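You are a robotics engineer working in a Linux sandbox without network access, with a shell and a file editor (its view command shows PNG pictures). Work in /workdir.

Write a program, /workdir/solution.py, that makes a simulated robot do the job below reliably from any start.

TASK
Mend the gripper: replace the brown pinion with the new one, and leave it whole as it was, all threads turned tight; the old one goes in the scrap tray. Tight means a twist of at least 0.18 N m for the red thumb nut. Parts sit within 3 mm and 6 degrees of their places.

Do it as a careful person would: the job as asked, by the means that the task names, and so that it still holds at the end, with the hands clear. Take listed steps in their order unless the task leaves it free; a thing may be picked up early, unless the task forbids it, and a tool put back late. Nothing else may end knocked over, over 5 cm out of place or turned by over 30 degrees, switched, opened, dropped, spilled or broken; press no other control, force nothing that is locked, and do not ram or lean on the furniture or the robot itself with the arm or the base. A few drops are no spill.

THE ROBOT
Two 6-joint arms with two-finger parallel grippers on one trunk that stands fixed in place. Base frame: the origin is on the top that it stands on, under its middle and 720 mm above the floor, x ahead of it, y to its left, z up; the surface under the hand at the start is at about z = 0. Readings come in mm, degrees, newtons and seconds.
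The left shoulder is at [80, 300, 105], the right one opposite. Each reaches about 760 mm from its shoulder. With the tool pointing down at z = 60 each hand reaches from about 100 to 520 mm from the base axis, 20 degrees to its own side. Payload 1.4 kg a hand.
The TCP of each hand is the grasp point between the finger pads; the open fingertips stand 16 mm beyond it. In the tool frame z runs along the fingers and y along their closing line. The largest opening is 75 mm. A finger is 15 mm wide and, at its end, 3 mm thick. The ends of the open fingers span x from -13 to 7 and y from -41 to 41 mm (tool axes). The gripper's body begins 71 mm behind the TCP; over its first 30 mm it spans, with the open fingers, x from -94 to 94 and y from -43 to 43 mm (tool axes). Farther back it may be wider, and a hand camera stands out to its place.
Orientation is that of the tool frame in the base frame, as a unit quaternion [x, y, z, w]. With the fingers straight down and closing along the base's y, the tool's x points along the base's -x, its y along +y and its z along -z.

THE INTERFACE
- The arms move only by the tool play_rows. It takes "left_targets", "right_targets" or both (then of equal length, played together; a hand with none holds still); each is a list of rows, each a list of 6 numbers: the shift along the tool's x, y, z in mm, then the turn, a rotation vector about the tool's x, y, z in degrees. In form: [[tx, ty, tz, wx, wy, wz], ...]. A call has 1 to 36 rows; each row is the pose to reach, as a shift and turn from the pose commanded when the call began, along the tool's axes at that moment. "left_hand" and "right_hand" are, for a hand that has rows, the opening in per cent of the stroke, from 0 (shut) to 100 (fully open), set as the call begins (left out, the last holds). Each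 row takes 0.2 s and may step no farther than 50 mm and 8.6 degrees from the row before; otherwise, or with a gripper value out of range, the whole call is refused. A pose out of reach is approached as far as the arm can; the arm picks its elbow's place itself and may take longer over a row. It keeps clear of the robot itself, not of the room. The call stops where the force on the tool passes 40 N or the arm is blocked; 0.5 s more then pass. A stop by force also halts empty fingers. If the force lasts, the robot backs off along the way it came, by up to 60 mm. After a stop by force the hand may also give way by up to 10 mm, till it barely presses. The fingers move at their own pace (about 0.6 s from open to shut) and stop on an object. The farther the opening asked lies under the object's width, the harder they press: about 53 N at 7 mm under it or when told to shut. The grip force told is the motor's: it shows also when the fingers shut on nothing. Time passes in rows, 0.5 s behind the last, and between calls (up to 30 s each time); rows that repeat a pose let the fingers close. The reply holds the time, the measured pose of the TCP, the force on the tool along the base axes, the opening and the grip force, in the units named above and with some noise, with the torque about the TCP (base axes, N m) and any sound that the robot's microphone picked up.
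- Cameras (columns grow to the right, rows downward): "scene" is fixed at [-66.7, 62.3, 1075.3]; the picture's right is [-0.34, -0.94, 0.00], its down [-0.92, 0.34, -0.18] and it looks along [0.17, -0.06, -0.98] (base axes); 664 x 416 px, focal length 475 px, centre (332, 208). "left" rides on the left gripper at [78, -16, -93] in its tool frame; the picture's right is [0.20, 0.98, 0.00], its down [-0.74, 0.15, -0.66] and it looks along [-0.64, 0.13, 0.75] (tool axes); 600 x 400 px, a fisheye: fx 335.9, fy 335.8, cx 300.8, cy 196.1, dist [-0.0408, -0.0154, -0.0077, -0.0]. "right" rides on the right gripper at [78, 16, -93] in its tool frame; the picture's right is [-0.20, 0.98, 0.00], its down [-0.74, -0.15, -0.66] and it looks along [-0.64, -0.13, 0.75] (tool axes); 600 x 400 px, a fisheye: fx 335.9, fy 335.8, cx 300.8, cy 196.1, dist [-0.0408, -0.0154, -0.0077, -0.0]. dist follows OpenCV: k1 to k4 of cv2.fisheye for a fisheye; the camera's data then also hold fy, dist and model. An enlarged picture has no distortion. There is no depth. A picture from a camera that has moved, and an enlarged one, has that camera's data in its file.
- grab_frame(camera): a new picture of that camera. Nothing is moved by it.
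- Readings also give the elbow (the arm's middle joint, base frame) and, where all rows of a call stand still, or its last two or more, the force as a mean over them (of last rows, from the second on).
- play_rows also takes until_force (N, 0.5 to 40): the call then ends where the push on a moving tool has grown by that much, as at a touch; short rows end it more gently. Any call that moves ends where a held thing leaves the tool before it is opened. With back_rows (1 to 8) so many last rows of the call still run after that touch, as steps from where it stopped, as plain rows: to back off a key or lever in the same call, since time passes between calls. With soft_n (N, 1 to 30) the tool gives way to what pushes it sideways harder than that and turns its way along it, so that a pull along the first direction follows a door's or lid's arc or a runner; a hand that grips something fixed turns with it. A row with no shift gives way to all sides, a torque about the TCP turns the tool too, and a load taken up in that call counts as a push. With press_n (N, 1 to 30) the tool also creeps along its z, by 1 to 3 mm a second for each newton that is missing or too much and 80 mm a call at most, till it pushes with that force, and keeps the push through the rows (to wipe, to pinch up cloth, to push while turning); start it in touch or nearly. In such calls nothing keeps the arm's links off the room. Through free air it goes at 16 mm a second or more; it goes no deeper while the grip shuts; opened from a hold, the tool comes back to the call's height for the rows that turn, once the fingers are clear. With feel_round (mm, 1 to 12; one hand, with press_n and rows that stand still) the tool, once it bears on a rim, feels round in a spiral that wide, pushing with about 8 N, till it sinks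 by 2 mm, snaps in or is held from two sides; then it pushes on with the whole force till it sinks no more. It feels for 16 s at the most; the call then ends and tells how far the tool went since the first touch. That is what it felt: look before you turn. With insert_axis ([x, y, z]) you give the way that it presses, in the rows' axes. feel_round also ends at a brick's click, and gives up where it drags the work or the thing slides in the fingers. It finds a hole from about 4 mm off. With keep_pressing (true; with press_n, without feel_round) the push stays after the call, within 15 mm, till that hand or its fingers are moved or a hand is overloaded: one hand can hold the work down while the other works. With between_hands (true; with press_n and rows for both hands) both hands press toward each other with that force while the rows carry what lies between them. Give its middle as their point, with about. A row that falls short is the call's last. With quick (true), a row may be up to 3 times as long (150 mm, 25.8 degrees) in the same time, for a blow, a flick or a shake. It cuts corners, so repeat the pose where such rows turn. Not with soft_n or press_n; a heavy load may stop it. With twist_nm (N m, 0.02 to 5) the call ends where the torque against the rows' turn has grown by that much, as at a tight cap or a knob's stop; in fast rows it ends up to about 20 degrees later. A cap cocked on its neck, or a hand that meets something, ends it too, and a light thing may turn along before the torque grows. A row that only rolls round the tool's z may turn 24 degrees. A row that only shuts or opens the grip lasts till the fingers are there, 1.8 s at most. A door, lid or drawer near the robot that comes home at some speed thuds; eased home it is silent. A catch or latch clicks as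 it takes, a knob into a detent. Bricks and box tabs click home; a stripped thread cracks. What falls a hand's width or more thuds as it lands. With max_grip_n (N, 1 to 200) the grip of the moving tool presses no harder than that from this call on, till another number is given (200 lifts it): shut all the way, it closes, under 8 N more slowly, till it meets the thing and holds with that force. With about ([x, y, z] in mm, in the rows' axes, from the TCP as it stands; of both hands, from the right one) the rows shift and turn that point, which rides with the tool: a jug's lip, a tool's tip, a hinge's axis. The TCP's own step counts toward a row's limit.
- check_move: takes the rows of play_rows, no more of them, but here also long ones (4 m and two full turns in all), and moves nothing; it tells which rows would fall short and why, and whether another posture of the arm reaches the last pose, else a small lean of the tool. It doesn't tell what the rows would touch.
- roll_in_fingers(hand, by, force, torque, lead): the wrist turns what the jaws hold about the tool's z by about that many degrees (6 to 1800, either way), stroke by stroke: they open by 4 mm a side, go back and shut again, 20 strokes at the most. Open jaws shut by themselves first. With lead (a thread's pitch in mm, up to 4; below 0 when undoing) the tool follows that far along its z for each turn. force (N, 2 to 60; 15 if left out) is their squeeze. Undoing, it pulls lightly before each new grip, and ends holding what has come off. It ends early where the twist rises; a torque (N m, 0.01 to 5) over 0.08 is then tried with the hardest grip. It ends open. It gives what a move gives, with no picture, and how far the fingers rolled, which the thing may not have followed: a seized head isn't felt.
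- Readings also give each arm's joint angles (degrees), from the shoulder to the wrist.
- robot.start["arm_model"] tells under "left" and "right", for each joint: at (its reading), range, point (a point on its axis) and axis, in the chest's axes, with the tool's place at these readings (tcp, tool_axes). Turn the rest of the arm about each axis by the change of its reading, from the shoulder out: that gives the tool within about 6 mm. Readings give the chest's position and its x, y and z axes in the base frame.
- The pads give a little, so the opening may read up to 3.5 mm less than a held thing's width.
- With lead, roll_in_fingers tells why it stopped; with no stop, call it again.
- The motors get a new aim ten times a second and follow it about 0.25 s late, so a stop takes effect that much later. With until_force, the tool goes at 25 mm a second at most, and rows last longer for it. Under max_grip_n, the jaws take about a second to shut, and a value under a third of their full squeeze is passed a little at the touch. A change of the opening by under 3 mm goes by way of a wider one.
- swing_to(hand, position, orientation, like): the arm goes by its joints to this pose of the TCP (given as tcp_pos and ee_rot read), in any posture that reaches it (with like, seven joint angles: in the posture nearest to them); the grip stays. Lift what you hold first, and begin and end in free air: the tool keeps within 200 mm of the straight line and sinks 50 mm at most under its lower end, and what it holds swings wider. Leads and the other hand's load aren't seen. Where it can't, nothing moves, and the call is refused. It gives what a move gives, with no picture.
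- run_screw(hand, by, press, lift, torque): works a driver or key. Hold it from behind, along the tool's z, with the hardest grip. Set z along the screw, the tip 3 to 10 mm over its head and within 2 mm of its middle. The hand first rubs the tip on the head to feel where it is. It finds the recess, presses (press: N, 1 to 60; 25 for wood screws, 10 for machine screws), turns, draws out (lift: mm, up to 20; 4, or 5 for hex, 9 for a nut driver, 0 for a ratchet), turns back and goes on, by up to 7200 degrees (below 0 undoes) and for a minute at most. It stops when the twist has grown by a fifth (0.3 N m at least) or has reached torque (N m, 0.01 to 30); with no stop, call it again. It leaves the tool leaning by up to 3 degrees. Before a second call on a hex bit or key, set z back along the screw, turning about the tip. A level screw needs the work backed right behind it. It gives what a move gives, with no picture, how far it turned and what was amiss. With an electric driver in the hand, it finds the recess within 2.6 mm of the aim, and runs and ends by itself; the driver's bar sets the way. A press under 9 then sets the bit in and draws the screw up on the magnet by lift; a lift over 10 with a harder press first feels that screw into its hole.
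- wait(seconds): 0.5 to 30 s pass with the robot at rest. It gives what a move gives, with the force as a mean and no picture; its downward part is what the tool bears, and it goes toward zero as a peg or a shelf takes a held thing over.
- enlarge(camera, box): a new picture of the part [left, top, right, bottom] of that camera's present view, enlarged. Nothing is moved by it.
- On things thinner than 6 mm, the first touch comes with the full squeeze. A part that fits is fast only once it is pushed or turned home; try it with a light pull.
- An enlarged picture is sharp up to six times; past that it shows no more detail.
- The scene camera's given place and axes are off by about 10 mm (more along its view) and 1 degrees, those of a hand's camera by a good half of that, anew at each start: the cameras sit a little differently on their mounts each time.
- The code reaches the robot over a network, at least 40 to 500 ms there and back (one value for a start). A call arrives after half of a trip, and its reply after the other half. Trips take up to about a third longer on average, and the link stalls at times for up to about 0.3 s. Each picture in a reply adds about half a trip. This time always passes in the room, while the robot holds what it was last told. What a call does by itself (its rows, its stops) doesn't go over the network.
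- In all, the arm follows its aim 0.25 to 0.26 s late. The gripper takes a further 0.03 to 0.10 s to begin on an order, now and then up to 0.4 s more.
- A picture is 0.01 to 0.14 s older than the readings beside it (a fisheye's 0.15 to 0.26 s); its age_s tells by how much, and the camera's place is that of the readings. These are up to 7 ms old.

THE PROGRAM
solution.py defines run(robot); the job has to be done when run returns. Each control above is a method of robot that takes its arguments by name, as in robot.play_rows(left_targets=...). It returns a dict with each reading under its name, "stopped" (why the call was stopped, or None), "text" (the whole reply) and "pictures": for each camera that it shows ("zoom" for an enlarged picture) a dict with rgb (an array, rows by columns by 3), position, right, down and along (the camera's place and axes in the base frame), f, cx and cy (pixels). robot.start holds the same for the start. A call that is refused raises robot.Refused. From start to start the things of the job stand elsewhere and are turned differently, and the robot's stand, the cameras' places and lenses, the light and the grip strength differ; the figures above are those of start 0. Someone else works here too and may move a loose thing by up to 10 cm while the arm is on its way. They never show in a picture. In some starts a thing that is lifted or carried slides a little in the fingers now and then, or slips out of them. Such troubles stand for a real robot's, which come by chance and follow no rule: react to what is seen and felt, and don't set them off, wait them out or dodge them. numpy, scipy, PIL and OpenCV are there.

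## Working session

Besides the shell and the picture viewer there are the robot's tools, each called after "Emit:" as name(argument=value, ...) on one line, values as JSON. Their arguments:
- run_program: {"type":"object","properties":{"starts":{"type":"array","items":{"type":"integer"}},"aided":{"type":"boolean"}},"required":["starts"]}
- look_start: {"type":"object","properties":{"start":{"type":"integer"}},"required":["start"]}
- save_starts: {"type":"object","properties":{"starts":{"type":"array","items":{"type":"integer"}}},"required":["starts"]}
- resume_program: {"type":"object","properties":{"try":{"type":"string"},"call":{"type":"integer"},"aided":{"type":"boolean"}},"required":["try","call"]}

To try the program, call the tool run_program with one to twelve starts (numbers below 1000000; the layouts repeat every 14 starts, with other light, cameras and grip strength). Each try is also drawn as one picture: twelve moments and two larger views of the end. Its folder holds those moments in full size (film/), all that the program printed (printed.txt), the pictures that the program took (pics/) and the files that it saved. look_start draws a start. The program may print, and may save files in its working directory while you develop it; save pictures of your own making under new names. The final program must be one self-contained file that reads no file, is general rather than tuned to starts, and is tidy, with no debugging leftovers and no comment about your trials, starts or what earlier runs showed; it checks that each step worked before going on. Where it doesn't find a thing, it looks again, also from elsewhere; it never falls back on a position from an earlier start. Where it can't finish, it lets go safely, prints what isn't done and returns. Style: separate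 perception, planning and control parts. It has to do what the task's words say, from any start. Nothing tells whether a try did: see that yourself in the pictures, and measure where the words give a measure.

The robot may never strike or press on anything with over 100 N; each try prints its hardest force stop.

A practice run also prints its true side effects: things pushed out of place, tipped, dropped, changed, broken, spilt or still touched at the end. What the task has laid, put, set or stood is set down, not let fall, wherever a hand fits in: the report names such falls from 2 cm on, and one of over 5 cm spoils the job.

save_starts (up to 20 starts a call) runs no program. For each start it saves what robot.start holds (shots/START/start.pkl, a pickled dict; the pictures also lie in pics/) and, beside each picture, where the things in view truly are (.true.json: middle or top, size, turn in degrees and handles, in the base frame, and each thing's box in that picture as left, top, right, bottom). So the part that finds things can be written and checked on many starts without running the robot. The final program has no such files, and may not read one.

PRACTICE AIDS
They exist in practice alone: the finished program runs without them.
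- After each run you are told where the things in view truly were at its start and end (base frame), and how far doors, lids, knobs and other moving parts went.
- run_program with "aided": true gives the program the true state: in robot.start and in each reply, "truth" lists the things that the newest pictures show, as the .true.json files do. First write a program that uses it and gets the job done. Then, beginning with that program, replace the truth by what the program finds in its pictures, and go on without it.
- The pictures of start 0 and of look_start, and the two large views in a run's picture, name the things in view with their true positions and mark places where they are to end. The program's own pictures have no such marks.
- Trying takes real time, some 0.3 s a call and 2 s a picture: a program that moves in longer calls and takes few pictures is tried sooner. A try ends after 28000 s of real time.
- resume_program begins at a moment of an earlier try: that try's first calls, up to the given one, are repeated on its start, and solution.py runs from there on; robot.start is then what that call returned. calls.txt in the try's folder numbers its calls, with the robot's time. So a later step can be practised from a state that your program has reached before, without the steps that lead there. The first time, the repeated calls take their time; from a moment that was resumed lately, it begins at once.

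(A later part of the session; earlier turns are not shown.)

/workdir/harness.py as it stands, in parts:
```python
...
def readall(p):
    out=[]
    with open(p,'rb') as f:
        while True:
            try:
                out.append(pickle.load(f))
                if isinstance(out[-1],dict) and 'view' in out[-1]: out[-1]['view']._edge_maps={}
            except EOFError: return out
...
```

```bash
cd /workdir && cat src/k_job.py harness.py mkdev.py show.py; cat solution.py; cat runs/022_start4/log.txt | cut -c1-200 | head -220
```

```text
from j_screwing import *  # DEV
from harness import checkpoint  # DEV


# =============================================================================
# The job
# =============================================================================

class Job:
    def __init__(self, robot):
        self.robot, self.site = robot, Site()
        self.handlers, self.sights = {}, []
        self.handler = None

    def survey(self, side):
        """Lift one hand from where it starts and look over its side of the bench."""
        arm = Arm(self.robot, side)
        self.handlers[side] = handler = Handler(arm, self.site)
        x, y, z = arm.tool[:3, 3] - 70 * arm.chain.outward(arm.tool[:3, 3])
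        arm.move(hand_at(x, y, z + 12, heading_of(arm.tool)))
        self.sights += handler.eye.sweep()
        self.site.map_bench(self.sights)

    def prepare(self):
        """Find the things, choose the hand and learn its errors by looking at the gripper from several sides."""
        site = self.site
        self.survey("right")
        found = site.spot(site.body, self.sights)
        if found is None or found[1, 3] > 0:
            self.survey("left")
            found = site.spot(site.body, self.sights)
        self.handler = handler = self.handlers["right" if found is None or found[1, 3] <= 0 else "left"]
        arm, eye = handler.arm, handler.eye
        if found is None:
            handler.search(site.body)
        else:
            site.body.pose = found
        site.map_bench(self.sights)
        for rank, turn in enumerate((0, 0, -55, 55)):
            x, y, _ = site.body.pose[:3, 3]
            handler.travel(handler.planner.raised(hand_at(x, y, 0, arm.chain.bearing((x, y)) + turn), 130 if rank else 170))
            if rank == 0:
                eye.check_fingers()
                arm.grip(arm.FULL_OPENING)
                site.body.pose, last = None, site.body.pose
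                found = site.spot(site.body, [eye.whole()])
                site.body.pose = last if found is None else found
            if not eye.close_look(site.body, again=rank > 0):
                raise Setback("the gripper doesn't show clearly")
        note('cal', arm.calibration.state, 'friction', arm.friction)  # DEV
        sights = [sight for sight in self.sights if sight.calibration is arm.calibration]
        site.map_bench(sights)
        for thing in (site.tray, site.new):
            thing.pose = site.spot(thing, sights)
            if thing.pose is None:
                thing.pose = site.spot(thing, self.sights)
            if thing.pose is None:
                handler.search(thing)
        site.map_bench(sights)

    def make_room(self):
        """Shift the whole gripper a little if the hand couldn't turn round its nuts."""
        handler, site = self.handler, self.site
        arm, cover = handler.arm, site.cover
        if handler.planner.better_place() is not None:
            grip = handler.approach(site.body, lambda: cover.seat @ handler.grip_in_body(cover), cover.kind.width + 13)
            place = handler.planner.better_place()
            if place is not None:
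                handler.close_on(cover, site.body.pose @ grip)
                shift = place @ inverse(site.body.pose)
                start = arm.tool
                arm.move(shift @ start, 3, free=False)
                site.body.pose = levelled(arm.tool @ inverse(start) @ site.body.pose)
                handler.let_go(cover, 12)
        site.body.done = True

    def remove(self, part):
        handler = self.handler
        if part.fitted is not None:
            if part.kind is NUT:
                Screwer(handler, part).unscrew()
            else:
                handler.pull_out(part)
        if part is self.site.old:
            if part.in_hand is None:
                handler.pick_up(part, self.any_grips(part))
            handler.scrap(part)
            part.done = True
        else:
            handler.put_down(part)

    @staticmethod
    def any_grips(part):
        """The grips that serve on the bench, leaning ones too."""
        return [(0.5 * abs(lean), grip @ pose(turn=(0, lean, 0)) if lean else grip)
                for grip in part.kind.grips[:3] + [flat(yaw=30) @ part.kind.grips[1]] for lean in (0, 15, -15, 30, -30)]

    def replace(self, part):
        handler = self.handler
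        if part.fitted is None and part.in_hand is None:
            grip = handler.grip_in_body(part)
            try:
                handler.pick_up(part, [(0, grip)])
            except OutOfReach:
                handler.pick_up(part, self.any_grips(part))
                handler.put_down(part)
                return
        if part.kind is not NUT:
            handler.fit_in(part)
            part.done = True
        elif part.in_hand is not None:
            Screwer(handler, part).start()
        else:
            Screwer(handler, part).screw_down()

    def next_step(self):
        """What has to be done now, as a description and a function; None when all is done."""
        site = self.site
        if not site.body.done:
            return "make room round the gripper", self.make_room
        if not site.old.done:
            order = [*site.nuts, site.cover, *site.jaws, site.old]
            part = site.held or next((part for part in order if part.fitted is not None), site.old)
            return f"take out the {part.name}", lambda: self.remove(part)
        for part in (site.new, *site.jaws[::-1], site.cover, *site.nuts[::-1]):
            if not part.done:
                return f"put in the {part.name}", lambda: self.replace(part)
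        return None

    def work(self):
        while step := self.next_step():
            checkpoint(self, step[0])  # DEV
            step[1]()
        self.handler.go_aloft()


def run(robot):
    job = Job(robot)
    job.prepare()
    job.work()
import sys,pickle,time,os
sys.path.insert(0,'/workdir/src')
import numpy as np
np.set_printoptions(precision=2,suppress=True,linewidth=200)
def note(*a):
    with open('log.txt','a') as f: print(*a,file=f)
class Rec:
    """records every call (for offline study) and counts them"""
    def __init__(s,robot,n=0): s._r=robot;s.start=robot.start;s.Refused=robot.Refused;s.n=n;s.last=robot.start;s.truth=robot.start.get('truth');s.seen={}
    def __getattr__(s,k):
        if k.startswith('_'): raise AttributeError(k)
        f=getattr(s._r,k)
        def g(**a):
            s.n+=1
            r=f(**a);s.last=r if 'time' in r else s.last
            if 'truth' in r: s.truth=r['truth']
            ex=[x for x in r['text'].split('\n') if not x.startswith(('left_','right_','chest','left joints','right joints','time:','taken')) and 'of its own' not in x]
            if ex or r.get('stopped'): note('   #%d'%s.n,k,r.get('stopped'),ex)
            with open('calls.pkl','ab') as fh: pickle.dump((s.n,k,a,{x:y for x,y in r.items() if x!='pictures'}),fh)
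            return r
        return g
    def __getstate__(s): return {'n':s.n}
    def __setstate__(s,d): s.__dict__.update(d)
def thing(truth,name): return [t for t in truth if t['name']==name]
def tstr(truth,names=('gripper body','red thumb nut')):
    return '; '.join(f"{t['name'][:9]} {t['centre']} y{t['yaw']:.0f} t{t['tilt']}" for t in truth or [] if t['name'] in names)
def save(name,obj): pickle.dump(obj,open(name+'.pkl','wb'))
def keep(view,**k):
    view._slopes={};view._edge_maps={}
    with open('views.pkl','ab') as fh: pickle.dump(dict(view=view,**k),fh)
def readall(p):
    out=[]
    with open(p,'rb') as f:
        while True:
            try:
                out.append(pickle.load(f))
                if isinstance(out[-1],dict) and 'view' in out[-1]: out[-1]['view']._edge_maps={}
            except EOFError: return out
T0=time.time()
def trace(eye,view,label,items=(),expected=None,**k):
    from a_geometry import six,inverse
    a=eye.arm
    for shape,fit in items:
        note('  #%d %s s%.2f n%d'%(a.robot.n,label,fit.score,fit.count),'' if expected is None else six(inverse(expected)@a.camera@fit.placed))
    import copy;v=copy.copy(view);v._slopes={};v._edge_maps={}
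    if 'sight' in k: k={}
    with open('views.pkl','ab') as fh: pickle.dump(dict(view=v,kind=label,n=a.robot.n,items=[(s,f.placed) for s,f in items],camera=a.camera,mount=a.calibration.mount(),w=a.opening,side=a.side,joints=a.joints,truth=a.robot.truth),fh)
def checkpoint(job,label):
    r=job.robot
    note('== #%d t%.0f real%.0f'%(r.n,r.last['time'],time.time()-T0),label,'|',tstr(r.truth,('gripper body',)))
    for s in job.sights: s.view._slopes={};s.view._edge_maps={}
    for h in job.handlers.values():
        if hasattr(h.eye,'view'): h.eye.view._slopes={};h.eye.view._edge_maps={}
    with open('st%d.pkl'%r.n,'wb') as fh: KindPickler(fh).dump(job)
KINDS=('BODY','TRAY','NUT','COVER','JAW','NEW_PINION','OLD_PINION')
class KindPickler(pickle.Pickler):
    def persistent_id(s,o):
        import b_parts
        if isinstance(o,b_parts.Kind): return [k for k in KINDS if getattr(b_parts,k) is o][0]
        if isinstance(o,Rec): return ('robot',o.n)
def restore_job(robot,path):
    import b_parts
    rec=Rec(robot)
    class U(pickle.Unpickler):
        def persistent_load(s,k):
            if isinstance(k,tuple): rec.n=k[1];return rec
            return getattr(b_parts,k)
    return U(open('/workdir/runs/'+path,'rb')).load()
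import sys
body="    job=restore_job(robot,%r);job.work()"%sys.argv[1] if len(sys.argv)>1 else "    k_job.run(Rec(robot))"
open('/workdir/solution.py','w').write("import sys; sys.path.insert(0,'/workdir')\nfrom harness import *\nimport k_job\ndef run(robot):\n"+body+"\n")
"show.py RUN n1 n2 ... : overlays of the traced views at these call numbers (a-b for ranges)"
from harness import *
from tools import *
import k_job
want=set()
for a in sys.argv[2:]:
    lo,_,hi=a.partition('-');want|=set(range(int(lo),int(hi or lo)+1))
by={}
with open(f'runs/{sys.argv[1]}/views.pkl','rb') as f:
    while True:
        try: d=pickle.load(f)
        except EOFError: break
        if d['n'] in want: by.setdefault(d['n'],[]).append(d)
ims=[];size=600 if len(by)<=2 else 400 if len(by)<=9 else 300
for n,L in by.items():
    im=overlay(L[0]['view'],[i for d in L for i in d['items']],hand_shape(L[0]['w']).placed(inverse(L[0]['mount'])),gain=1.4) if 0 else overlay(L[0]['view'],[i for d in L for i in d['items']],k_job.hand_shape(L[0]['w']).placed(inverse(L[0]['mount'])),gain=1.4,scale=size/600 if 0 else 1)
    k=size/max(im.shape[:2]);im=cv2.resize(im,None,fx=k,fy=k,interpolation=cv2.INTER_AREA);cv2.putText(im,'%d %s'%(n,L[0]['kind']),(4,14),0,.45,(255,255,0),1);ims.append(im)
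sheet(ims,'/tmp/m.png',1200//size)
import sys; sys.path.insert(0,'/workdir')
from harness import *
import k_job
def run(robot):
    k_job.run(Rec(robot))
   spot gripper 0.70 s0.70 n258 g1.00 [ 208.65 -361.16   -3.89]
   spot gripper 0.68 s0.68 n260 g1.00 [ 203.35 -353.99   -7.23]
  #17 fingers s0.96 n149 
  #19 fingers s0.83 n215 
   spot gripper 0.59 s0.59 n500 g1.00 [ 213.75 -356.59    0.91]
  #22 close gripper s0.76 n851 [ 0.26  0.4   0.8  -0.08  1.6  -0.  ]
  #24 close gripper s0.74 n841 [ 0.36 -0.04  0.13  0.01 -0.08  0.14]
  #26 close gripper s0.72 n931 [-0.35  0.61  0.23  0.13  0.17 -0.2 ]
  #28 close gripper s0.72 n982 [ 0.28  1.15 -0.16  0.31 -0.14  0.09]
cal [  -1.14    0.08   -0.39    0.     -0.23    0.42   -0.21   -1.34    0.69    0.12   -0.01    0.16    5.54   -3.85   -1.03    0.36   -0.17   -0.47  215.53 -347.72   61.87] friction [0.24 0.32 0.45 0
   spot scrap tray 0.20 s0.25 n46 g0.65 [107.21  48.44   2.39]
   spot scrap tray 0.71 s0.80 n52 g0.71 [114.39  85.57  -9.14]
   spot new pinion 0.36 s0.64 n17 g1.00 [ 232.75 -560.62    1.06]
   spot new pinion 0.65 s0.65 n41 g1.00 [ 235.42 -556.86    3.24]
   spot new pinion 0.73 s0.73 n40 g1.00 [ 235.79 -559.04    0.43]
   spot new pinion 0.58 s0.58 n39 g1.00 [ 233.52 -556.51    1.69]
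== #28 t52 real69 make room round the gripper | gripper b [217.0, -350.0, 31.0] y-118 t0
== #28 t52 real69 take out the thumb nut | gripper b [217.0, -350.0, 31.0] y-118 t0
   #29 check_move None ['every row is in reach']
  #31 close gripper s0.74 n696 [ 0.21 -0.71  0.03 -0.54  0.18 -0.1 ]
  #32 track s0.73 n768 [-0.09 -0.02  0.05 -0.04  0.13  0.04]
  #32 fitted thumb nut s0.96 n56 [-0.02 -0.15  0.04  0.22 -0.28  0.22]
   #33 check_move None ['every row is in reach']
   #34 check_move None ['every row is in reach']
   sweep -117.75913298137884 122.24086701862116 bearing 1
   stroke 221 rise 0.65 [ 0.19  0.68 -0.1   0.08  0.23 -0.  ] w 24.4 [-0.06, 0.14, -0.1] t 76.2
   stroke 221 rise 1.27 [ 1.65 -1.28  0.39 -0.22  0.34  0.  ] w 23.3 [0.13, -0.01, -0.09] t 89.8
   stroke 221 rise 1.88 [ 1.71 -0.98  1.16  0.19  0.36 -0.  ] w 24.4 [0.17, -0.01, -0.04] t 103.5
   stroke 221 rise 2.49 [ 4.33 -3.14  2.13 -0.91 -0.3   0.  ] w 24.4 [0.06, 0.22, -0.06] t 118.0
  #59 track s0.61 n697 [ 1.33  0.91 -0.14  0.24 -0.23  4.51]
  #59 fitted thumb nut s0.80 n69 [ 0.82  0.28  1.14 -0.11 -0.22 10.01]
   stroke 221 rise 1.75 [ 1.   -2.07  1.4  -0.63  0.19  0.  ] w 24.8 [0.04, 0.24, -0.06] t 135.9
   stroke 221 rise 2.36 [ 1.18 -1.02  2.38 -0.17 -0.4  -0.  ] w 24.8 [0.13, -0.22, -0.09] t 149.3
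   stroke 221 rise 2.97 [ 1.34 -1.05  0.06 -0.48  0.2   0.  ] w 24.8 [0.06, 0.27, -0.07] t 162.6
   stroke 221 rise 3.59 [ 0.4  -0.89  3.47 -0.19 -0.2  -0.  ] w 24.4 [0.04, -0.2, -0.04] t 175.8
  #82 track s0.61 n751 [ 0.16 -0.18 -0.   -0.08 -0.08  0.18]
  #82 fitted thumb nut s0.81 n78 [ 0.9   0.19  3.93 -0.01 -0.26 32.82]
   stroke 157 rise 4.36 [ 1.23 -1.44  0.11 -0.32  0.28  0.  ] w 24.8 [0.1, 0.13, -0.06] t 192.3
   stroke 157 rise 4.80 [ 2.44 -0.02  1.05 -0.32 -0.4  -0.  ] w 23.7 [-0.03, 0.24, -0.07] t 204.4
  #95 track s0.68 n909 [ 0.79  1.9  -0.11  0.52 -0.14  1.71]
  #95 fitted thumb nut s0.82 n53 [  0.15  -0.06   5.65  -0.38  -0.32 -13.74]
   stroke 138 rise 6.00 [ 0.8  -0.23 -0.4  -0.03  0.84  0.  ] w 24.1 [-0.01, 0.02, -0.08] t 220.3
   stroke 138 rise 6.00 [ 0.61  0.24  1.22  0.67  0.39 -0.  ] w 23.7 [0.05, -0.08, -0.05] t 231.5
  #107 track s0.72 n745 [-0.05  0.91  0.29  0.17  0.05  0.19]
   lifted 1.4 True
  #111 track s0.65 n893 [-0.09  0.26 -0.17  0.08 -0.    0.11]
  #111 fitted thumb nut s0.81 n84 [ -0.27   0.47   6.93  -0.07  -0.31 -19.05]
   stroke -184 rise 6.00 [-0.68 -0.04  0.66  0.03  0.27 -0.  ] w 24.8 [0.07, 0.12, 0.11] t 251.0
  #118 track s0.77 n442 [ 0.59  0.38  0.3  -0.04 -0.03  0.31]
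   lifted 0.4 True
  #122 track s0.70 n531 [ 0.55 -0.33  0.17 -0.14  0.2   0.27]
  #122 fitted thumb nut s0.78 n123 [  0.09   0.02   5.78  -0.7    0.05 -19.29]
   stroke 228 rise 6.00 [ 0.09 -0.14 -1.04 -0.52  0.23  0.  ] w 23.3 [0.1, 0.03, -0.03] t 270.1
  #129 track s0.62 n753 [-0.58 -0.35  0.07 -0.38 -0.06  0.07]
   lifted 3.9 True
  #131 held thumb nut s0.59 n262 [ -0.37  -0.67   0.69  -0.37  -0.63 -20.43]
   #132 check_move None ['every row is in reach']
   parking thumb nut [ 290. -430.] yaw -56 cost 123
   touch at 0.7 [ 2.9 -1.7  4.8]
  #146 close thumb nut s0.80 n215 [-0.94 -1.14  1.75 -0.41  0.36 44.88]
== #146 t299 real532 take out the thumb nut | gripper b [217.0, -347.0, 31.0] y-111 t0
   #147 check_move None ['every row is in reach']
  #149 close gripper s0.74 n768 [ 1.09  0.07 -0.14 -0.17 -0.09  0.03]
  #150 track s0.74 n808 [ 0.06 -0.01 -0.06 -0.08 -0.13  0.03]
  #150 fitted thumb nut s0.92 n63 [-0.   -0.7  -0.26 -0.41  0.21  0.21]
   #151 check_move None ['every row is in reach']
   #152 check_move None ['every row is in reach']
   sweep -156.17823376453006 83.82176623546994 bearing -36
   stroke 221 rise 0.35 [-0.18  0.82 -0.94 -0.15  0.04 -0.  ] w 24.4 [0.15, 0.1, -0.06] t 322.0
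   stroke 221 rise 0.96 [-0.37 -0.36 -0.1  -0.11  0.08  0.  ] w 23.3 [0.22, 0.09, -0.02] t 335.4
   stroke 221 rise 1.57 [ 0.36  0.84  0.23  0.27 -0.05 -0.  ] w 23.3 [0.18, 0.02, -0.1] t 348.9
   stroke 221 rise 2.19 [ 0.75  2.05  0.11  0.57 -0.28  0.  ] w 23.7 [0.09, 0.05, -0.08] t 362.3
  #177 track s0.66 n723 [-0.86  0.08 -0.06  0.19  0.12 -0.49]
  #177 fitted thumb nut s0.82 n150 [ -0.32  -0.41   3.16  -0.11   0.13 -20.18]
   stroke 197 rise 3.71 [ 0.91 -0.42  0.49  0.32  0.26 -0.  ] w 24.8 [0.06, 0.08, -0.08] t 380.0
   stroke 197 rise 4.25 [ 1.83  0.26  0.77  0.52 -0.22 -0.  ] w 23.7 [0.02, 0.03, -0.04] t 393.5
   stroke 197 rise 4.80 [ 1.03 -0.52 -0.5  -0.14 -0.13 -0.  ] w 24.4 [0.11, -0.08, -0.11] t 406.6
  #195 track s0.60 n672 [-1.    1.99  0.17  0.11  0.28 -0.28]
  #195 fitted thumb nut s0.86 n138 [-0.26 -0.81  4.29 -0.26 -0.02 29.2 ]
   stroke 191 rise 4.82 [-0.79 -0.99  0.9  -0.68 -0.22 -0.  ] w 24.8 [-0.12, 0.12, -0.09] t 423.5
   stroke 191 rise 5.35 [ 0.13  1.01  0.16  0.13  0.04 -0.  ] w 23.7 [-0.02, 0.11, -0.05] t 436.2
   stroke 191 rise 5.89 [-1.22 -0.97 -0.02 -0.28  0.42  0.  ] w 24.1 [0.06, 0.11, -0.05] t 448.8
   stroke 191 rise 6.00 [-0.3   0.3  -0.18 -0.07  0.22  0.  ] w 24.8 [-0.06, -0.02, -0.04] t 461.2
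  #217 track s0.64 n549 [-0.06 -0.11 -0.52 -0.34  0.22 -0.2 ]
   lifted 4.6 True
  #219 held thumb nut s0.55 n293 [ -0.66  -0.59   0.48  -0.8   -0.39 -14.32]
   #220 check_move None ['every row is in reach']
   parking thumb nut [ 140. -460.] yaw -68 cost 137
   touch at 0.6 [ 0.3 -1.8  5.4]
  #232 close thumb nut s0.78 n229 [-1.2  -0.21  1.63 -0.28  0.36 -0.11]
== #232 t487 real844 take out the cover | gripper b [215.0, -347.0, 31.0] y-112 t0
   #233 check_move None ['every row is in reach']
  #237 close gripper s0.64 n944 [-0.38  1.26  0.66  1.71  0.04  0.06]
  #237 fitted cover s0.83 n462 [ 0.11 -0.15 -0.25 -0.82 -0.36  0.02]
   close_on [ 0.47  0.28 -0.09  0.24 -0.45 -0.27]
  #249 held cover s0.81 n443 [ 0.29  0.68 -0.09 -0.02  0.07  0.2 ]
   #250 check_move None ['every row is in reach']
   parking cover [ 215. -160.] yaw 42 cost 185
   touch at 1.5 [2.6 1.6 5.5]
  #264 close cover s0.77 n512 [-0.78  0.46  1.47  0.61 -0.58 -0.  ]
== #264 t539 real913 take out the jaw | gripper b [215.0, -347.0, 31.0] y-112 t0
   #265 check_move None ['every row is in reach']
  #268 close gripper s0.67 n924 [-0.43 -1.34  0.36 -1.12  0.09  0.15]
  #268 fitted jaw s0.75 n164 [-0.26  0.48 -0.45  0.13  0.17  0.23]
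   close_on [ 0.02 -0.51  0.1  -0.14  0.02 -0.19]
  #279 held jaw s0.72 n299 [ 0.42 -0.4  -0.45 -1.11  0.21  0.02]
   #280 check_move None ['every row is in reach']
   parking jaw [  80. -475.] yaw 96 cost 187
   touch at -1.5 [ 1.1 -1.   4.1]
  #294 close jaw s0.77 n267 [ 1.52 -0.13 -0.77  0.37 -0.1  -0.69]
== #294 t587 real971 take out the jaw | gripper b [217.0, -351.0, 31.0] y-117 t0
   #295 check_move None ['every row is in reach']
  #297 close gripper s0.66 n829 [-2.73 -2.45 -0.15 -0.02 -0.02 -4.92]
  #297 fitted jaw s0.74 n173 [ 0.18  0.   -0.5  -0.24  0.27  0.51]
   close_on [ 0.22 -0.04  0.21 -0.09  0.01  0.14]
  #309 held jaw s0.72 n294 [-0.67  0.36 -0.28  0.57  0.3   0.32]
   #310 check_move None ['every row is in reach']
   parking jaw [ 245. -460.] yaw 140 cost 193
   touch at -1.3 [ 2.2 -0.9  4.3]
  #324 close jaw s0.78 n283 [ 0.99  0.3  -0.72  0.19 -0.22 -0.27]
== #324 t637 real1024 take out the brown pinion | gripper b [217.0, -351.0, 31.0] y-117 t0
   #325 check_move None ['every row is in reach']
  #327 close gripper s0.66 n619 [ 0.84 -0.57 -0.11  0.1   0.06 -0.02]
  #327 fitted brown pinion s0.76 n112 [-0.14 -0.01 -0.17 -0.26 -0.01 -1.04]
   close_on [ 0.35 -0.05 -0.23  0.04  0.29  0.31]
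  #335 held brown pinion s0.61 n594 [ 0.35 -0.74 -0.06  0.05 -0.25  0.86]
   #336 check_move None ['every row is in reach']
  #338 close scrap tray s0.75 n167 [-6.86  1.7  -0.26  0.77  1.26 -1.37]
  #339 held brown pinion s0.62 n594 [ 0.   -0.1  -0.17  0.09 -0.05  0.  ]
   touch at 1.8 [1.1 2.6 5.4]
== #350 t680 real1081 put in the new pinion | gripper b [271.0, -214.0, 31.0] y-95 t0
   #351 check_move None ['every row is in reach']
   #352 check_move None ['every row is in reach']
  #357 close new pinion s0.82 n439 [  0.57   2.46  -0.67   0.07  -0.   -30.38]
   #358 check_move None ['every row is in reach']
  #360 close new pinion s0.81 n423 [ 0.22 -0.12  0.63 -0.    0.02 -0.07]
   close_on [-0.15  0.01 -0.33  0.13  0.07 -0.19]
  #367 held new pinion s0.70 n585 [ 0.08  0.07 -0.21  0.18 -0.09  0.27]
  #370 close gripper s0.07 n426 [11.28 -9.31 -1.3   0.72  0.31  1.27]
   spot gripper 0.11 s0.24 n78 g0.56 [ 319.6  -388.69   -1.93]
   spot gripper 0.24 s0.32 n120 g0.60 [ 306.69 -254.23    1.22]
   spot gripper 0.20 s0.22 n108 g1.00 [ 215.6  -217.95    0.81]
   spot gripper 0.28 s0.31 n114 g0.79 [ 269.94 -230.47    1.63]
   spot gripper 0.29 s0.35 n113 g0.81 [ 281.34 -429.81   -5.34]
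   spot gripper 0.38 s0.38 n158 g0.92 [ 268.76 -239.68    4.74]
   spot gripper 0.22 s0.27 n131 g0.65 [ 305.1  -411.8    -3.64]
   spot gripper 0.35 s0.35 n146 g0.92 [ 270.21 -240.27    0.05]
   spot gripper 0.34 s0.34 n146 g0.92 [ 270.3  -240.44    0.14]
   spot gripper 0.27 s0.27 n167 g0.81 [ 282.19 -246.02   -0.19]
   spot gripper 0.27 s0.29 n166 g0.73 [  70.9  -365.97    2.24]
   spot gripper 0.27 s0.30 n125 g0.71 [ 274.03 -274.24    0.52]
   spot gripper 0.46 s0.46 n83 g1.00 [ 197.11 -194.88    3.91]
   spot gripper 0.32 s0.32 n95 g0.98 [ 178.47 -180.81    4.13]
   spot gripper 0.43 s0.43 n89 g0.98 [ 197.48 -189.09    0.32]
```

```bash
cd /workdir && cat > /tmp/q.py <<'E'
import sys; sys.path.insert(0,'/workdir')
from harness import *
C=readall('runs/022_start4/calls.pkl')
for n,k,a,r in C:
    if 324<=n<=345:
        tr=r.get('truth')
        print(n,k,r.get('time'),r.get('right_tcp_pos'),r.get('right_force'),len(a.get('right_targets',[])), '|', '; '.join(f"{t['name'][:7]} {t['centre']} y{t['yaw']:.0f} t{t['tilt']}" for t in tr or [] if t['name'] not in ('scrap tray','leaflet') and 'nut' not in t['name'])[:330])
print([t for t in C[330][3]['truth']])
E
python3 /tmp/q.py; ls runs/022_start4 runs/022_start4/film | head -60; tail -30 runs/022_start4/printed.txt; sed -n 330,345p runs/022_start4/calls.txt | cut -c1-250
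```

```text
324 enlarge None None None 0 | gripper [217.0, -351.0, 31.0] y-117 t0; new pin [235.0, -560.0, 5.0] y-5 t0; yellow  [247.0, -479.0, 24.0] y140 t0; yellow  [71.0, -488.0, 24.0] y96 t0; slotted [215.0, -165.0, 8.0] y-138 t0; brown p [217.0, -351.0, 33.0] y-118 t0
325 check_move None None None 4 | gripper [217.0, -351.0, 31.0] y-117 t0; new pin [235.0, -560.0, 5.0] y-5 t0; yellow  [247.0, -479.0, 24.0] y140 t0; yellow  [71.0, -488.0, 24.0] y96 t0; slotted [215.0, -165.0, 8.0] y-138 t0; brown p [217.0, -351.0, 33.0] y-118 t0
326 play_rows 640.4 [216.2, -353.6, 81.3] [2.8, -1.4, 1.1] 7 | gripper [217.0, -351.0, 31.0] y-117 t0; new pin [235.0, -560.0, 5.0] y-5 t0; yellow  [247.0, -479.0, 24.0] y140 t0; yellow  [71.0, -488.0, 24.0] y96 t0; slotted [215.0, -165.0, 8.0] y-138 t0; brown p [217.0, -351.0, 33.0] y-118 t0
327 enlarge None None None 0 | gripper [217.0, -351.0, 31.0] y-117 t0; new pin [235.0, -560.0, 5.0] y-5 t0; yellow  [247.0, -479.0, 24.0] y140 t0; yellow  [71.0, -488.0, 24.0] y96 t0; slotted [215.0, -165.0, 8.0] y-138 t0; brown p [217.0, -351.0, 33.0] y-118 t0
328 play_rows 643.4 [215.8, -353.0, 61.9] [0.2, -2.0, 1.3] 4 | gripper [217.0, -351.0, 31.0] y-117 t0; new pin [235.0, -560.0, 5.0] y-5 t0; yellow  [247.0, -479.0, 24.0] y140 t0; yellow  [71.0, -488.0, 24.0] y96 t0; slotted [215.0, -165.0, 8.0] y-138 t0; brown p [217.0, -351.0, 33.0] y-118 t0
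329 play_rows 645.2 [215.8, -352.7, 46.3] [-1.6, -0.8, 2.2] 5 | gripper [217.0, -351.0, 31.0] y-117 t0; new pin [235.0, -560.0, 5.0] y-5 t0; yellow  [247.0, -479.0, 24.0] y140 t0; yellow  [71.0, -488.0, 24.0] y96 t0; slotted [215.0, -165.0, 8.0] y-138 t0; brown p [217.0, -351.0, 33.0] y-118 t0
330 play_rows 646.3 [215.6, -353.2, 46.3] [2.8, -0.4, 0.4] 1 | gripper [217.0, -351.0, 31.0] y-117 t0; new pin [235.0, -560.0, 5.0] y-5 t0; yellow  [247.0, -479.0, 24.0] y140 t0; yellow  [71.0, -488.0, 24.0] y96 t0; slotted [215.0, -165.0, 8.0] y-138 t0; brown p [217.0, -351.0, 33.0] y-118 t0
331 play_rows 648.0 [215.7, -352.7, 46.3] [1.2, -0.5, -1.1] 2 | gripper [217.0, -351.0, 31.0] y-117 t0; new pin [235.0, -560.0, 5.0] y-5 t0; yellow  [247.0, -479.0, 24.0] y140 t0; yellow  [71.0, -488.0, 24.0] y96 t0; slotted [215.0, -165.0, 8.0] y-138 t0; brown p [217.0, -351.0, 33.0] y-117 t0
332 play_rows 649.6 [215.3, -352.4, 50.8] [-0.4, 1.0, -2.8] 4 | gripper [217.0, -351.0, 31.0] y-117 t0; new pin [235.0, -560.0, 5.0] y-5 t0; yellow  [247.0, -479.0, 24.0] y140 t0; yellow  [71.0, -488.0, 24.0] y96 t0; slotted [215.0, -165.0, 8.0] y-138 t0; brown p [218.0, -351.0, 37.0] y-117 t0
333 play_rows 651.4 [216.1, -352.8, 55.9] [-0.6, 0.2, -2.5] 4 | gripper [217.0, -351.0, 31.0] y-117 t0; new pin [235.0, -560.0, 5.0] y-5 t0; yellow  [247.0, -479.0, 24.0] y140 t0; yellow  [71.0, -488.0, 24.0] y96 t0; slotted [215.0, -165.0, 8.0] y-138 t0; brown p [218.0, -351.0, 42.0] y-117 t0
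334 play_rows 653.1 [216.0, -352.7, 60.3] [-0.5, -0.8, -2.2] 4 | gripper [217.0, -351.0, 31.0] y-117 t0; new pin [235.0, -560.0, 5.0] y-5 t0; yellow  [247.0, -479.0, 24.0] y140 t0; yellow  [71.0, -488.0, 24.0] y96 t0; slotted [215.0, -165.0, 8.0] y-138 t0; brown p [218.0, -351.0, 47.0] y-117 t0
335 enlarge None None None 0 | gripper [217.0, -351.0, 31.0] y-117 t0; new pin [235.0, -560.0, 5.0] y-5 t0; yellow  [247.0, -479.0, 24.0] y140 t0; yellow  [71.0, -488.0, 24.0] y96 t0; slotted [215.0, -165.0, 8.0] y-138 t0; brown p [218.0, -351.0, 47.0] y-117 t0
336 check_move None None None 7 | gripper [217.0, -351.0, 31.0] y-117 t0; new pin [235.0, -560.0, 5.0] y-5 t0; yellow  [247.0, -479.0, 24.0] y140 t0; yellow  [71.0, -488.0, 24.0] y96 t0; slotted [215.0, -165.0, 8.0] y-138 t0; brown p [218.0, -351.0, 47.0] y-117 t0
337 play_rows 660.0 [120.1, 85.2, 72.1] [-1.2, -8.0, -2.3] 21 | gripper [271.0, -214.0, 31.0] y-95 t0; new pin [235.0, -560.0, 5.0] y-5 t0; yellow  [247.0, -479.0, 24.0] y140 t0; yellow  [71.0, -488.0, 24.0] y96 t0; slotted [210.0, -157.0, 8.0] y-131 t0; brown p [122.0, 83.0, 57.0] y-126 t0
runs/022_start4:
calls.pkl
calls.txt
film
film.png
log.txt
pics
printed.txt
solution.py
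st146.pkl
st232.pkl
st264.pkl
st28.pkl
st294.pkl
st324.pkl
st350.pkl
views.pkl

runs/022_start4/film:
00_0s.png
01_28s.png
02_70s.png
03_97s.png
04_125s.png
05_187s.png
06_233s.png
07_323s.png
08_407s.png
09_506s.png
10_697s.png
11_736s.png
  File "/workdir/src/k_job.py", line 140, in run
    job.work()
    ~~~~~~~~^^
  File "/workdir/src/k_job.py", line 133, in work
    step[1]()
    ~~~~~~~^^
  File "/workdir/src/k_job.py", line 127, in <lambda>
    return f"put in the {part.name}", lambda: self.replace(part)
                                              ~~~~~~~~~~~~^^^^^^
  File "/workdir/src/k_job.py", line 109, in replace
    handler.fit_in(part)
    ~~~~~~~~~~~~~~^^^^^^
  File "/workdir/src/i_handling.py", line 245, in fit_in
    self.lower_into(part, seat)
    ~~~~~~~~~~~~~~~^^^^^^^^^^^^
  File "/workdir/src/i_handling.py", line 219, in lower_into
    self.approach(body, lambda: inverse(body.pose) @ tool_at(catches[0] + 18 - self.HOVER) @ pose(aside), None)
    ~~~~~~~~~~~~~^^^^^^^^^^^^^^^^^^^^^^^^^^^^^^^^^^^^^^^^^^^^^^^^^^^^^^^^^^^^^^^^^^^^^^^^^^^^^^^^^^^^^^^^^^^^^^
  File "/workdir/src/i_handling.py", line 61, in approach
    self.search(thing)
    ~~~~~~~~~~~^^^^^^^
  File "/workdir/src/i_handling.py", line 49, in search
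    self.go_aloft()
    ~~~~~~~~~~~~~^^
  File "/workdir/src/i_handling.py", line 39, in go_aloft
    self.travel(self.planner.raised(self.arm.tool, 230, 190))
    ~~~~~~~~~~~^^^^^^^^^^^^^^^^^^^^^^^^^^^^^^^^^^^^^^^^^^^^^^
  File "/workdir/src/i_handling.py", line 21, in travel
    raise Setback("a pose was out of reach")
f_arm.Setback: a pose was out of reach
330 646.3 s play_rows
331 648.0 s play_rows
332 649.6 s play_rows
333 651.4 s play_rows
334 653.1 s play_rows
335 653.5 s enlarge
336 654.9 s check_move
337 660.0 s play_rows
338 660.3 s enlarge
339 661.3 s enlarge
340 664.5 s play_rows
341 666.4 s play_rows
342 668.0 s play_rows
343 669.5 s play_rows
344 671.1 s play_rows
345 672.2 s play_rowsTraceback (most recent call last):
  File "/tmp/q.py", line 7, in <module>
    print(n,k,r.get('time'),r.get('right_tcp_pos'),r.get('right_force'),len(a.get('right_targets',[])), '|', '; '.join(f"{t['name'][:7]} {t['centre']} y{t['yaw']:.0f} t{t['tilt']}" for t in tr or [] if t['name'] not in ('scrap tray','leaflet') and 'nut' not in t['name'])[:330])
                                                                                                             ~~~~~~~~~^^^^^^^^^^^^^^^^^^^^^^^^^^^^^^^^^^^^^^^^^^^^^^^^^^^^^^^^^^^^^^^^^^^^^^^^^^^^^^^^^^^^^^^^^^^^^^^^^^^^^^^^^^^^^^^^^^^^^^^^^^^^^^^^^^^^^^^^^^^^^^^^^^^^^^^^^
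  File "/tmp/q.py", line 7, in <genexpr>
    print(n,k,r.get('time'),r.get('right_tcp_pos'),r.get('right_force'),len(a.get('right_targets',[])), '|', '; '.join(f"{t['name'][:7]} {t['centre']} y{t['yaw']:.0f} t{t['tilt']}" for t in tr or [] if t['name'] not in ('scrap tray','leaflet') and 'nut' not in t['name'])[:330])
                                                                                                                                          ~^^^^^^^^^^
KeyError: 'centre'
```

```bash
cd /workdir && cat > /tmp/q.py <<'E'
import sys; sys.path.insert(0,'/workdir')
from harness import *
C=readall('runs/022_start4/calls.pkl')
last=None
for n,k,a,r in C:
    if 337<=n<=384:
        tr=r.get('truth')
        s='; '.join(f"{t['name'][:7]} {t.get('centre')} y{t['yaw']:.0f} t{t.get('tilt')}" for t in tr or [] if t['name'][:3] in('yel','gri','new'))
        if k=='play_rows': print(n,r.get('time'),r.get('right_tcp_pos'),r.get('right_force'),len(a.get('right_targets',[])), '|', s if s!=last else '')
        last=s
print([t for t in C[330][3]['truth']])
E
python3 /tmp/q.py | cut -c1-1500
```

```text
337 660.0 [120.1, 85.2, 72.1] [-1.2, -8.0, -2.3] 21 | gripper [271.0, -214.0, 31.0] y-95 t0; new pin [235.0, -560.0, 5.0] y-5 t0; yellow  [247.0, -479.0, 24.0] y140 t0; yellow  [71.0, -488.0, 24.0] y96 t0
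340 664.5 [117.8, 77.6, 32.9] [0.2, 0.4, 0.9] 8 | 
341 666.4 [118.1, 77.8, 26.9] [-0.4, -1.1, 1.8] 5 | 
342 668.0 [117.8, 77.8, 23.8] [-0.4, 0.8, 2.6] 3 | 
343 669.5 [117.8, 77.8, 23.6] [0.5, 1.0, 4.3] 3 | 
344 671.1 [117.5, 78.0, 23.5] [1.1, 2.6, 5.4] 4 | 
345 672.2 [117.5, 77.8, 23.9] [-0.8, -1.1, 0.8] 1 | 
346 673.5 [117.3, 78.0, 23.9] [1.0, 1.7, 1.1] 2 | 
347 675.0 [117.5, 76.6, 27.5] [-0.8, 0.0, -1.9] 3 | 
348 676.9 [117.7, 77.0, 37.6] [0.1, -0.1, -3.0] 5 | 
349 678.2 [117.7, 77.5, 58.0] [0.2, -1.0, -2.5] 2 | 
350 679.7 [117.4, 77.2, 69.1] [-0.3, -2.1, -2.4] 3 | 
353 683.2 [117.9, 77.6, 220.8] [-0.3, -1.4, -4.7] 6 | 
354 689.1 [298.9, -504.5, 219.0] [1.2, -0.8, -0.2] 25 | 
355 690.8 [234.1, -562.2, 223.8] [2.7, -3.3, 3.4] 4 | 
356 693.0 [233.6, -564.4, 58.9] [0.3, 0.4, 2.3] 7 | 
359 696.7 [232.2, -559.8, 51.7] [1.6, -2.8, 0.4] 6 | 
361 699.3 [232.4, -560.0, 35.9] [-0.1, 0.4, 1.9] 3 | 
362 701.4 [232.3, -560.2, 20.2] [0.7, -0.4, 2.2] 6 | 
363 702.6 [231.6, -560.5, 19.4] [-0.4, 1.0, 3.1] 2 | 
364 703.7 [231.5, -560.3, 19.3] [-1.2, 2.4, -0.6] 1 | 
365 705.8 [231.7, -560.3, 19.4] [-1.2, 2.3, 0.3] 2 | 
366 707.6 [232.8, -559.3, 35.7] [-0.5, -0.6, -2.0] 5 | gripper [271.0, -214.0, 31.0] y-95 t0; new pin [235.0, -560.0, 21.0] y-5 t0; yellow  [247.0, -479.0, 24.0] y140 t0; yellow  [71.0, -488.0, 24.0] y96 t0
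368 710.0 [231.9, -559.9, 48.4] [-1.8, 3.5, -3.4] 2 | gripper [271.0, -214.0, 31.0] y-95 t0; new pin [235.0, -560.0, 34.0] y-5 t1; yellow  [247.0, -479.0, 24.0] y140 t0; yellow  [71.0, -488.0, 24.0] y96 t0
369 713.3 [216.1, -352.8, 73.8] [2.5, -1.7, 0.9] 12 | gripper [271.0, -214.0, 31.0] y-95 t0; new pin [217.0, -352.0, 60.0] y62 t0; yellow  [255.0, -469.0, 20.0] y140 t29; yellow  [71.0, -488.0, 24.0] y96 t0
372 717.7 [217.8, -352.5, 231.7] [0.9, 0.7, -2.1] 7 | gripper [271.0, -214.0, 31.0] y-95 t0; new pin [222.0, -353.0, 219.0] y63 t25; yellow  [255.0, -469.0, 20.0] y140 t29; yellow  [71.0, -488.0, 24.0] y96 t0
373 721.2 [144.7, -100.3, 293.7] [0.4, -0.8, -1.3] 13 | gripper [271.0, -214.0, 31.0] y-95 t0; new pin [143.0, -93.0, 284.0] y20 t38; yellow  [255.0, -469.0, 20.0] y140 t29; yellow  [71.0, -488.0, 24.0] y96 t0
375 724.0 [246.9, -181.5, 291.9] [0.3, 1.1, 1.0] 7 | gripper [271.0, -214.0, 31.0] y-95 t0; new pin [249.0, -175.0, 284.0] y-14 t38; yellow  [255.0, -469.0, 20.0] y140 t29; yellow  [71.0, -488.0, 24.0] y96 t0; grip sc None y-83 tNone
377 726.8 [278.5, -310.7, 295.1] [1.5, 1.3, 0.7] 7 | gripper [271.0, -214.0, 31.0] y-95 t0; new pin [286.0, -308.0, 287.0] y-50 t39; yellow  [255.0, -469.0, 20.0] y140 t29; yellow  [71.0, -488.0, 24.0] y96 t0; grip sc None y-83 tNone
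379 729.6 [233.7, -434.5, 292.5] [-0.4, 1.9, -3.1] 7 | gripper [271.0, -214.0, 31.0] y-95 t0; new pin [242.0, -437.0, 284.0] y-84 t38; yellow  [255.0, -469.0, 20.0] y140 t29; yellow  [71.0, -488.0, 24.0] y96 t0; grip sc None y-83 tNone
381 732.4 [126.5, -508.2, 296.1] [0.8, -0.7, -1.0] 7 | gripper [271.0, -214.0, 31.0] y-95 t0; new pin [132.0, -516.0, 287.0] y-119 t39; yellow  [255.0, -469.0, 20.0] y140 t29; yellow  [71.0, -488.0, 24.0] y96 t0
383 735.3 [-8.1, -509.4, 292.5] [1.1, -0.9, 1.0] 7 | gripper [271.0, -214.0, 31.0] y-95 t0; new pin [-7.0, -520.0, 281.0] y-154 t38; yellow  [255.0, -469.0, 20.0] y140 t29; yellow  [71.0, -488.0, 24.0] y96 t0
[{'name': 'gripper body', 'centre': [217.0, -351.0, 31.0], 'size': [140.0, 64.0, 61.0], 'yaw': -117.0, 'tilt': 0, 'foot_top_z': [0.0, 61.0]}, {'name': 'new pinion', 'centre': [235.0, -560.0, 5.0], 'size': [35.0, 35.0, 10.0], 'yaw': -5.0, 'tilt': 0, 'foot_top_z': [0.0, 10.0]}, {'name': 'yellow jaw', 'centre': [247.0, -479.0, 24.0], 'size': [55.0, 34.0, 48.0], 'yaw': 140.0, 'tilt': 0, 'foot_top_z': [0.0, 48.0]}, {'name': 'yellow jaw', 'centre': [71.0, -488.0, 24.0], 'size': [55.0, 34.0, 48.0], 'yaw': 96.0, 'tilt': 0, 'foot_top_z': [0.0, 48.0]}, {'name': 'slotted cover', 'centre': [215.0, -165.0, 8.0], 'size': [136.0, 58.0, 16.0], 'yaw': -138.0, 'tilt': 0, 'foot_top_z': [0.0, 16.0]}, {'name': 'red thumb nut', 'centre': [291.0, -433.0, 16.0], 'size': [26.0, 26.0, 32.0], 'yaw': -11.0, 'tilt': 0, 'foot_top_z': [0.0, 32.0]}, {'name': 'red thumb nut', 'centre': [140.0, -462.0, 16.0], 'size': [26.0, 26.0, 32.0], 'yaw': -159.0, 'tilt': 0, 'foot_top_z': [0.0, 32.0]}, {'name': 'brown pinion', 'centre': [217.0, -351.0, 33.0], 'size': [35.0, 35.0, 10.0], 'yaw': -117.0, 'tilt': 0, 'foot_top_z': [28.0, 38.0]}, {'name': 'leaflet', 'centre': [451.0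, -411.0, 133.0], 'size': [420.0, 193.0, 265.0], 'yaw': -80.0, 'tilt': 0, 'foot_top_z': [0.0, 265.0]}, {'name': 'scrap tray', 'centre': [115.0, 76.0, 14.0], 'size': [130.0, 90.0, 28.0], 'yaw': -83.0, 'tilt': 0, 'foot_top_z': [0.0, 28.0]}]
```

```bash
cd /workdir && cat > /tmp/q.py <<'E'
import sys; sys.path.insert(0,'/workdir')
from harness import *
C=readall('runs/022_start4/calls.pkl')
t=0
for n,k,a,r in C:
    if 'time' in r:
        if 35<=n<=58: print(n,k,'dt %.1f'%(r['time']-t),'rows',len(a.get('right_targets',[])),{x:y for x,y in a.items() if x!='right_targets'},r.get('right_tcp_pos'),r['right_joint angles'],r['right_gripper_width'])
        t=r['time']
print(C[40][3]['text'])
E
python3 /tmp/q.py | cut -c1-260; for d in runs/018_start12 runs/018_start2 runs/006_start1 runs/006_start4 runs/006_start9; do echo $d; ls -l --time-style=full-iso $d | awk '{print $7,$9}' | head -8; ls -l --time-style=full-iso $d/pics | awk '{print $7,$9}' | sed -n '2p;$p'; done
```

```text
35 play_rows dt 5.0 rows 4 {} [245.0, -299.8, 105.7] [1.8, -9.0, 0.0, 117.4, 71.9, 91.7, -1.2] 41.4
36 play_rows dt 1.9 rows 5 {} [245.3, -300.6, 94.0] [1.6, -9.0, 0.0, 119.9, 69.1, 91.6, -1.2] 41.4
37 play_rows dt 1.1 rows 1 {} [244.9, -300.4, 94.3] [1.6, -9.0, 0.0, 119.9, 69.2, 91.6, -1.2] 41.4
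38 play_rows dt 1.4 rows 2 {'max_grip_n': 40, 'right_hand': 48.0} [245.2, -300.1, 94.2] [1.8, -9.0, 0.0, 119.9, 69.1, 91.7, -1.2] 35.5
39 play_rows dt 3.0 rows 10 {'quick': True} [244.2, -300.9, 92.9] [-12.6, -21.0, 0.0, 128.7, 72.5, 91.5, 95.0] 35.5
40 play_rows dt 1.9 rows 2 {'max_grip_n': 30, 'right_hand': 0.0} [243.2, -300.7, 92.6] [-12.6, -21.0, 0.0, 128.7, 72.7, 91.5, 95.1] 24.4
41 play_rows dt 4.5 rows 18 {'quick': True} [245.9, -299.5, 95.2] [15.3, -21.5, 0.0, 129.0, 72.8, 91.7, -97.2] 24.4
42 play_rows dt 1.0 rows 1 {} [246.3, -299.2, 95.3] [15.5, -21.4, 0.0, 128.9, 72.7, 91.7, -97.1] 24.4
43 play_rows dt 2.0 rows 2 {'max_grip_n': 40, 'right_hand': 48.0} [246.2, -299.6, 95.3] [15.4, -21.4, 0.0, 128.9, 72.8, 91.7, -97.2] 36.6
44 play_rows dt 4.4 rows 18 {'quick': True} [243.9, -300.1, 93.0] [-12.4, -21.1, 0.0, 128.8, 72.6, 91.6, 95.1] 36.6
45 play_rows dt 1.7 rows 2 {'max_grip_n': 30, 'right_hand': 0.0} [243.4, -300.0, 92.6] [-12.3, -21.4, 0.0, 129.0, 72.4, 91.6, 95.3] 24.1
46 play_rows dt 4.5 rows 18 {'quick': True} [244.4, -297.5, 95.4] [15.8, -21.9, 0.0, 129.2, 72.8, 91.4, -96.8] 23.3
47 play_rows dt 1.1 rows 1 {} [244.6, -297.0, 95.5] [16.1, -22.2, 0.0, 129.3, 72.6, 91.6, -96.6] 23.3
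48 play_rows dt 1.9 rows 2 {'max_grip_n': 40, 'right_hand': 48.0} [245.2, -297.4, 95.8] [16.1, -22.2, 0.0, 129.3, 72.5, 91.8, -96.6] 36.3
49 play_rows dt 4.5 rows 18 {'quick': True} [237.7, -297.8, 91.9] [-12.3, -21.7, 0.0, 129.4, 73.5, 91.2, 95.1] 36.3
50 play_rows dt 1.7 rows 2 {'max_grip_n': 30, 'right_hand': 0.0} [241.4, -298.3, 92.3] [-12.4, -21.9, 0.0, 129.4, 72.7, 91.2, 95.4] 24.4
51 play_rows dt 4.5 rows 18 {'quick': True} [244.3, -297.8, 95.3] [16.1, -21.8, 0.0, 129.2, 72.7, 91.8, -96.3] 24.4
52 play_rows dt 1.0 rows 1 {} [244.7, -297.5, 95.3] [16.1, -21.9, 0.0, 129.3, 72.6, 91.8, -96.2] 24.4
53 play_rows dt 2.7 rows 2 {'max_grip_n': 40, 'right_hand': 48.0} [245.3, -297.9, 95.2] [16.0, -21.9, 0.0, 129.3, 72.5, 91.8, -96.3] 36.3
54 play_rows dt 4.4 rows 18 {'quick': True} [238.9, -299.0, 91.9] [-12.1, -21.5, 0.0, 129.1, 73.3, 91.8, 95.1] 36.3
55 play_rows dt 1.9 rows 2 {'max_grip_n': 30, 'right_hand': 0.0} [240.8, -299.4, 92.1] [-12.2, -21.6, 0.0, 129.2, 72.9, 91.7, 95.6] 24.8
56 play_rows dt 4.5 rows 18 {'quick': True} [241.7, -295.6, 94.8] [15.8, -22.0, 0.0, 129.2, 73.3, 90.6, -96.9] 24.4
57 play_rows dt 1.2 rows 1 {} [241.9, -294.6, 94.4] [16.1, -22.1, 0.0, 129.3, 73.2, 90.5, -96.8] 24.4
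58 play_rows dt 1.8 rows 2 {'max_grip_n': 40, 'right_hand': 56.0} [242.1, -294.8, 94.5] [16.0, -22.1, 0.0, 129.3, 73.1, 90.5, -96.8] 41.4
time: 76.2
left_tcp_pos: [398.8, 295.3, 117.0]
left_ee_rot: [-0.001, 1.0, -0.003, -0.005]
left_force: [0.0, -0.2, -0.3]
left_ft_torque: [0.03, -0.02, 0.01]
left_gripper_width: 75.1
left_gripper_force: 0.0
left_joint angles: [0.5, 25.4, 0.0, 75.3, 79.9, 89.6, 0.6]
left_elbow: [193.1, 299.0, 342.9]
right_tcp_pos: [245.9, -299.5, 95.2]
right_ee_rot: [0.831, -0.555, 0.009, 0.011]
right_force: [3.0, 1.1, 1.7]
right_ft_torque: [-0.06, 0.14, -0.1]
right_gripper_width: 24.4
right_gripper_force: 28.6
right_joint angles: [15.3, -21.5, 0.0, 129.0, 72.8, 91.7, -97.2]
right_elbow: [-14.0, -319.9, 350.8]
right joints allow a turn about the tool's z of: [240.0, -10.0]
chest position: [-0.0, -0.1, 104.9]
chest axes: [[1.0, 0.0, 0.0], [0.0, 1.0, 0.0], [0.0, 0.0, 1.0]]
runs/018_start12
 
21:10:44.054163178 calls.pkl
00:00:00.000000000 calls.txt
21:10:51.018163471 film
00:00:00.000000000 film.png
21:10:44.045213059 pics
21:10:44.054163178 printed.txt
21:09:52.798781345 solution.py
00:00:00.000000000 000_left.json
00:00:00.000000000 032_left.png
runs/018_start2
 
21:10:18.374162094 calls.pkl
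00:00:00.000000000 calls.txt
21:10:24.918162370 film
00:00:00.000000000 film.png
21:10:18.363570580 pics
21:10:18.374162094 printed.txt
21:09:52.894161020 solution.py
00:00:00.000000000 000_left.json
00:00:00.000000000 016_right.png
runs/006_start1
 
00:00:00.000000000 calls.txt
19:17:16.277876037 film
00:00:00.000000000 film.png
19:17:10.065875775 log.pkl
19:17:06.861875640 log.txt
19:17:10.051170174 pics
19:16:46.025061710 printed.txt
00:00:00.000000000 000_left.json
00:00:00.000000000 018_left.png
runs/006_start4
 
00:00:00.000000000 calls.txt
19:17:40.177877045 film
00:00:00.000000000 film.png
19:17:32.141876706 log.pkl
19:17:29.627054326 log.txt
19:17:32.117876705 pics
19:16:45.943130751 printed.txt
00:00:00.000000000 000_left.json
00:00:00.000000000 032_zoom.png
runs/006_start9
 
00:00:00.000000000 calls.txt
19:17:15.001875983 film
00:00:00.000000000 film.png
19:17:08.741875719 log.pkl
19:17:06.025875605 log.txt
19:17:08.722901454 pics
19:16:47.064097413 printed.txt
00:00:00.000000000 000_left.json
00:00:00.000000000 017_right.png
```

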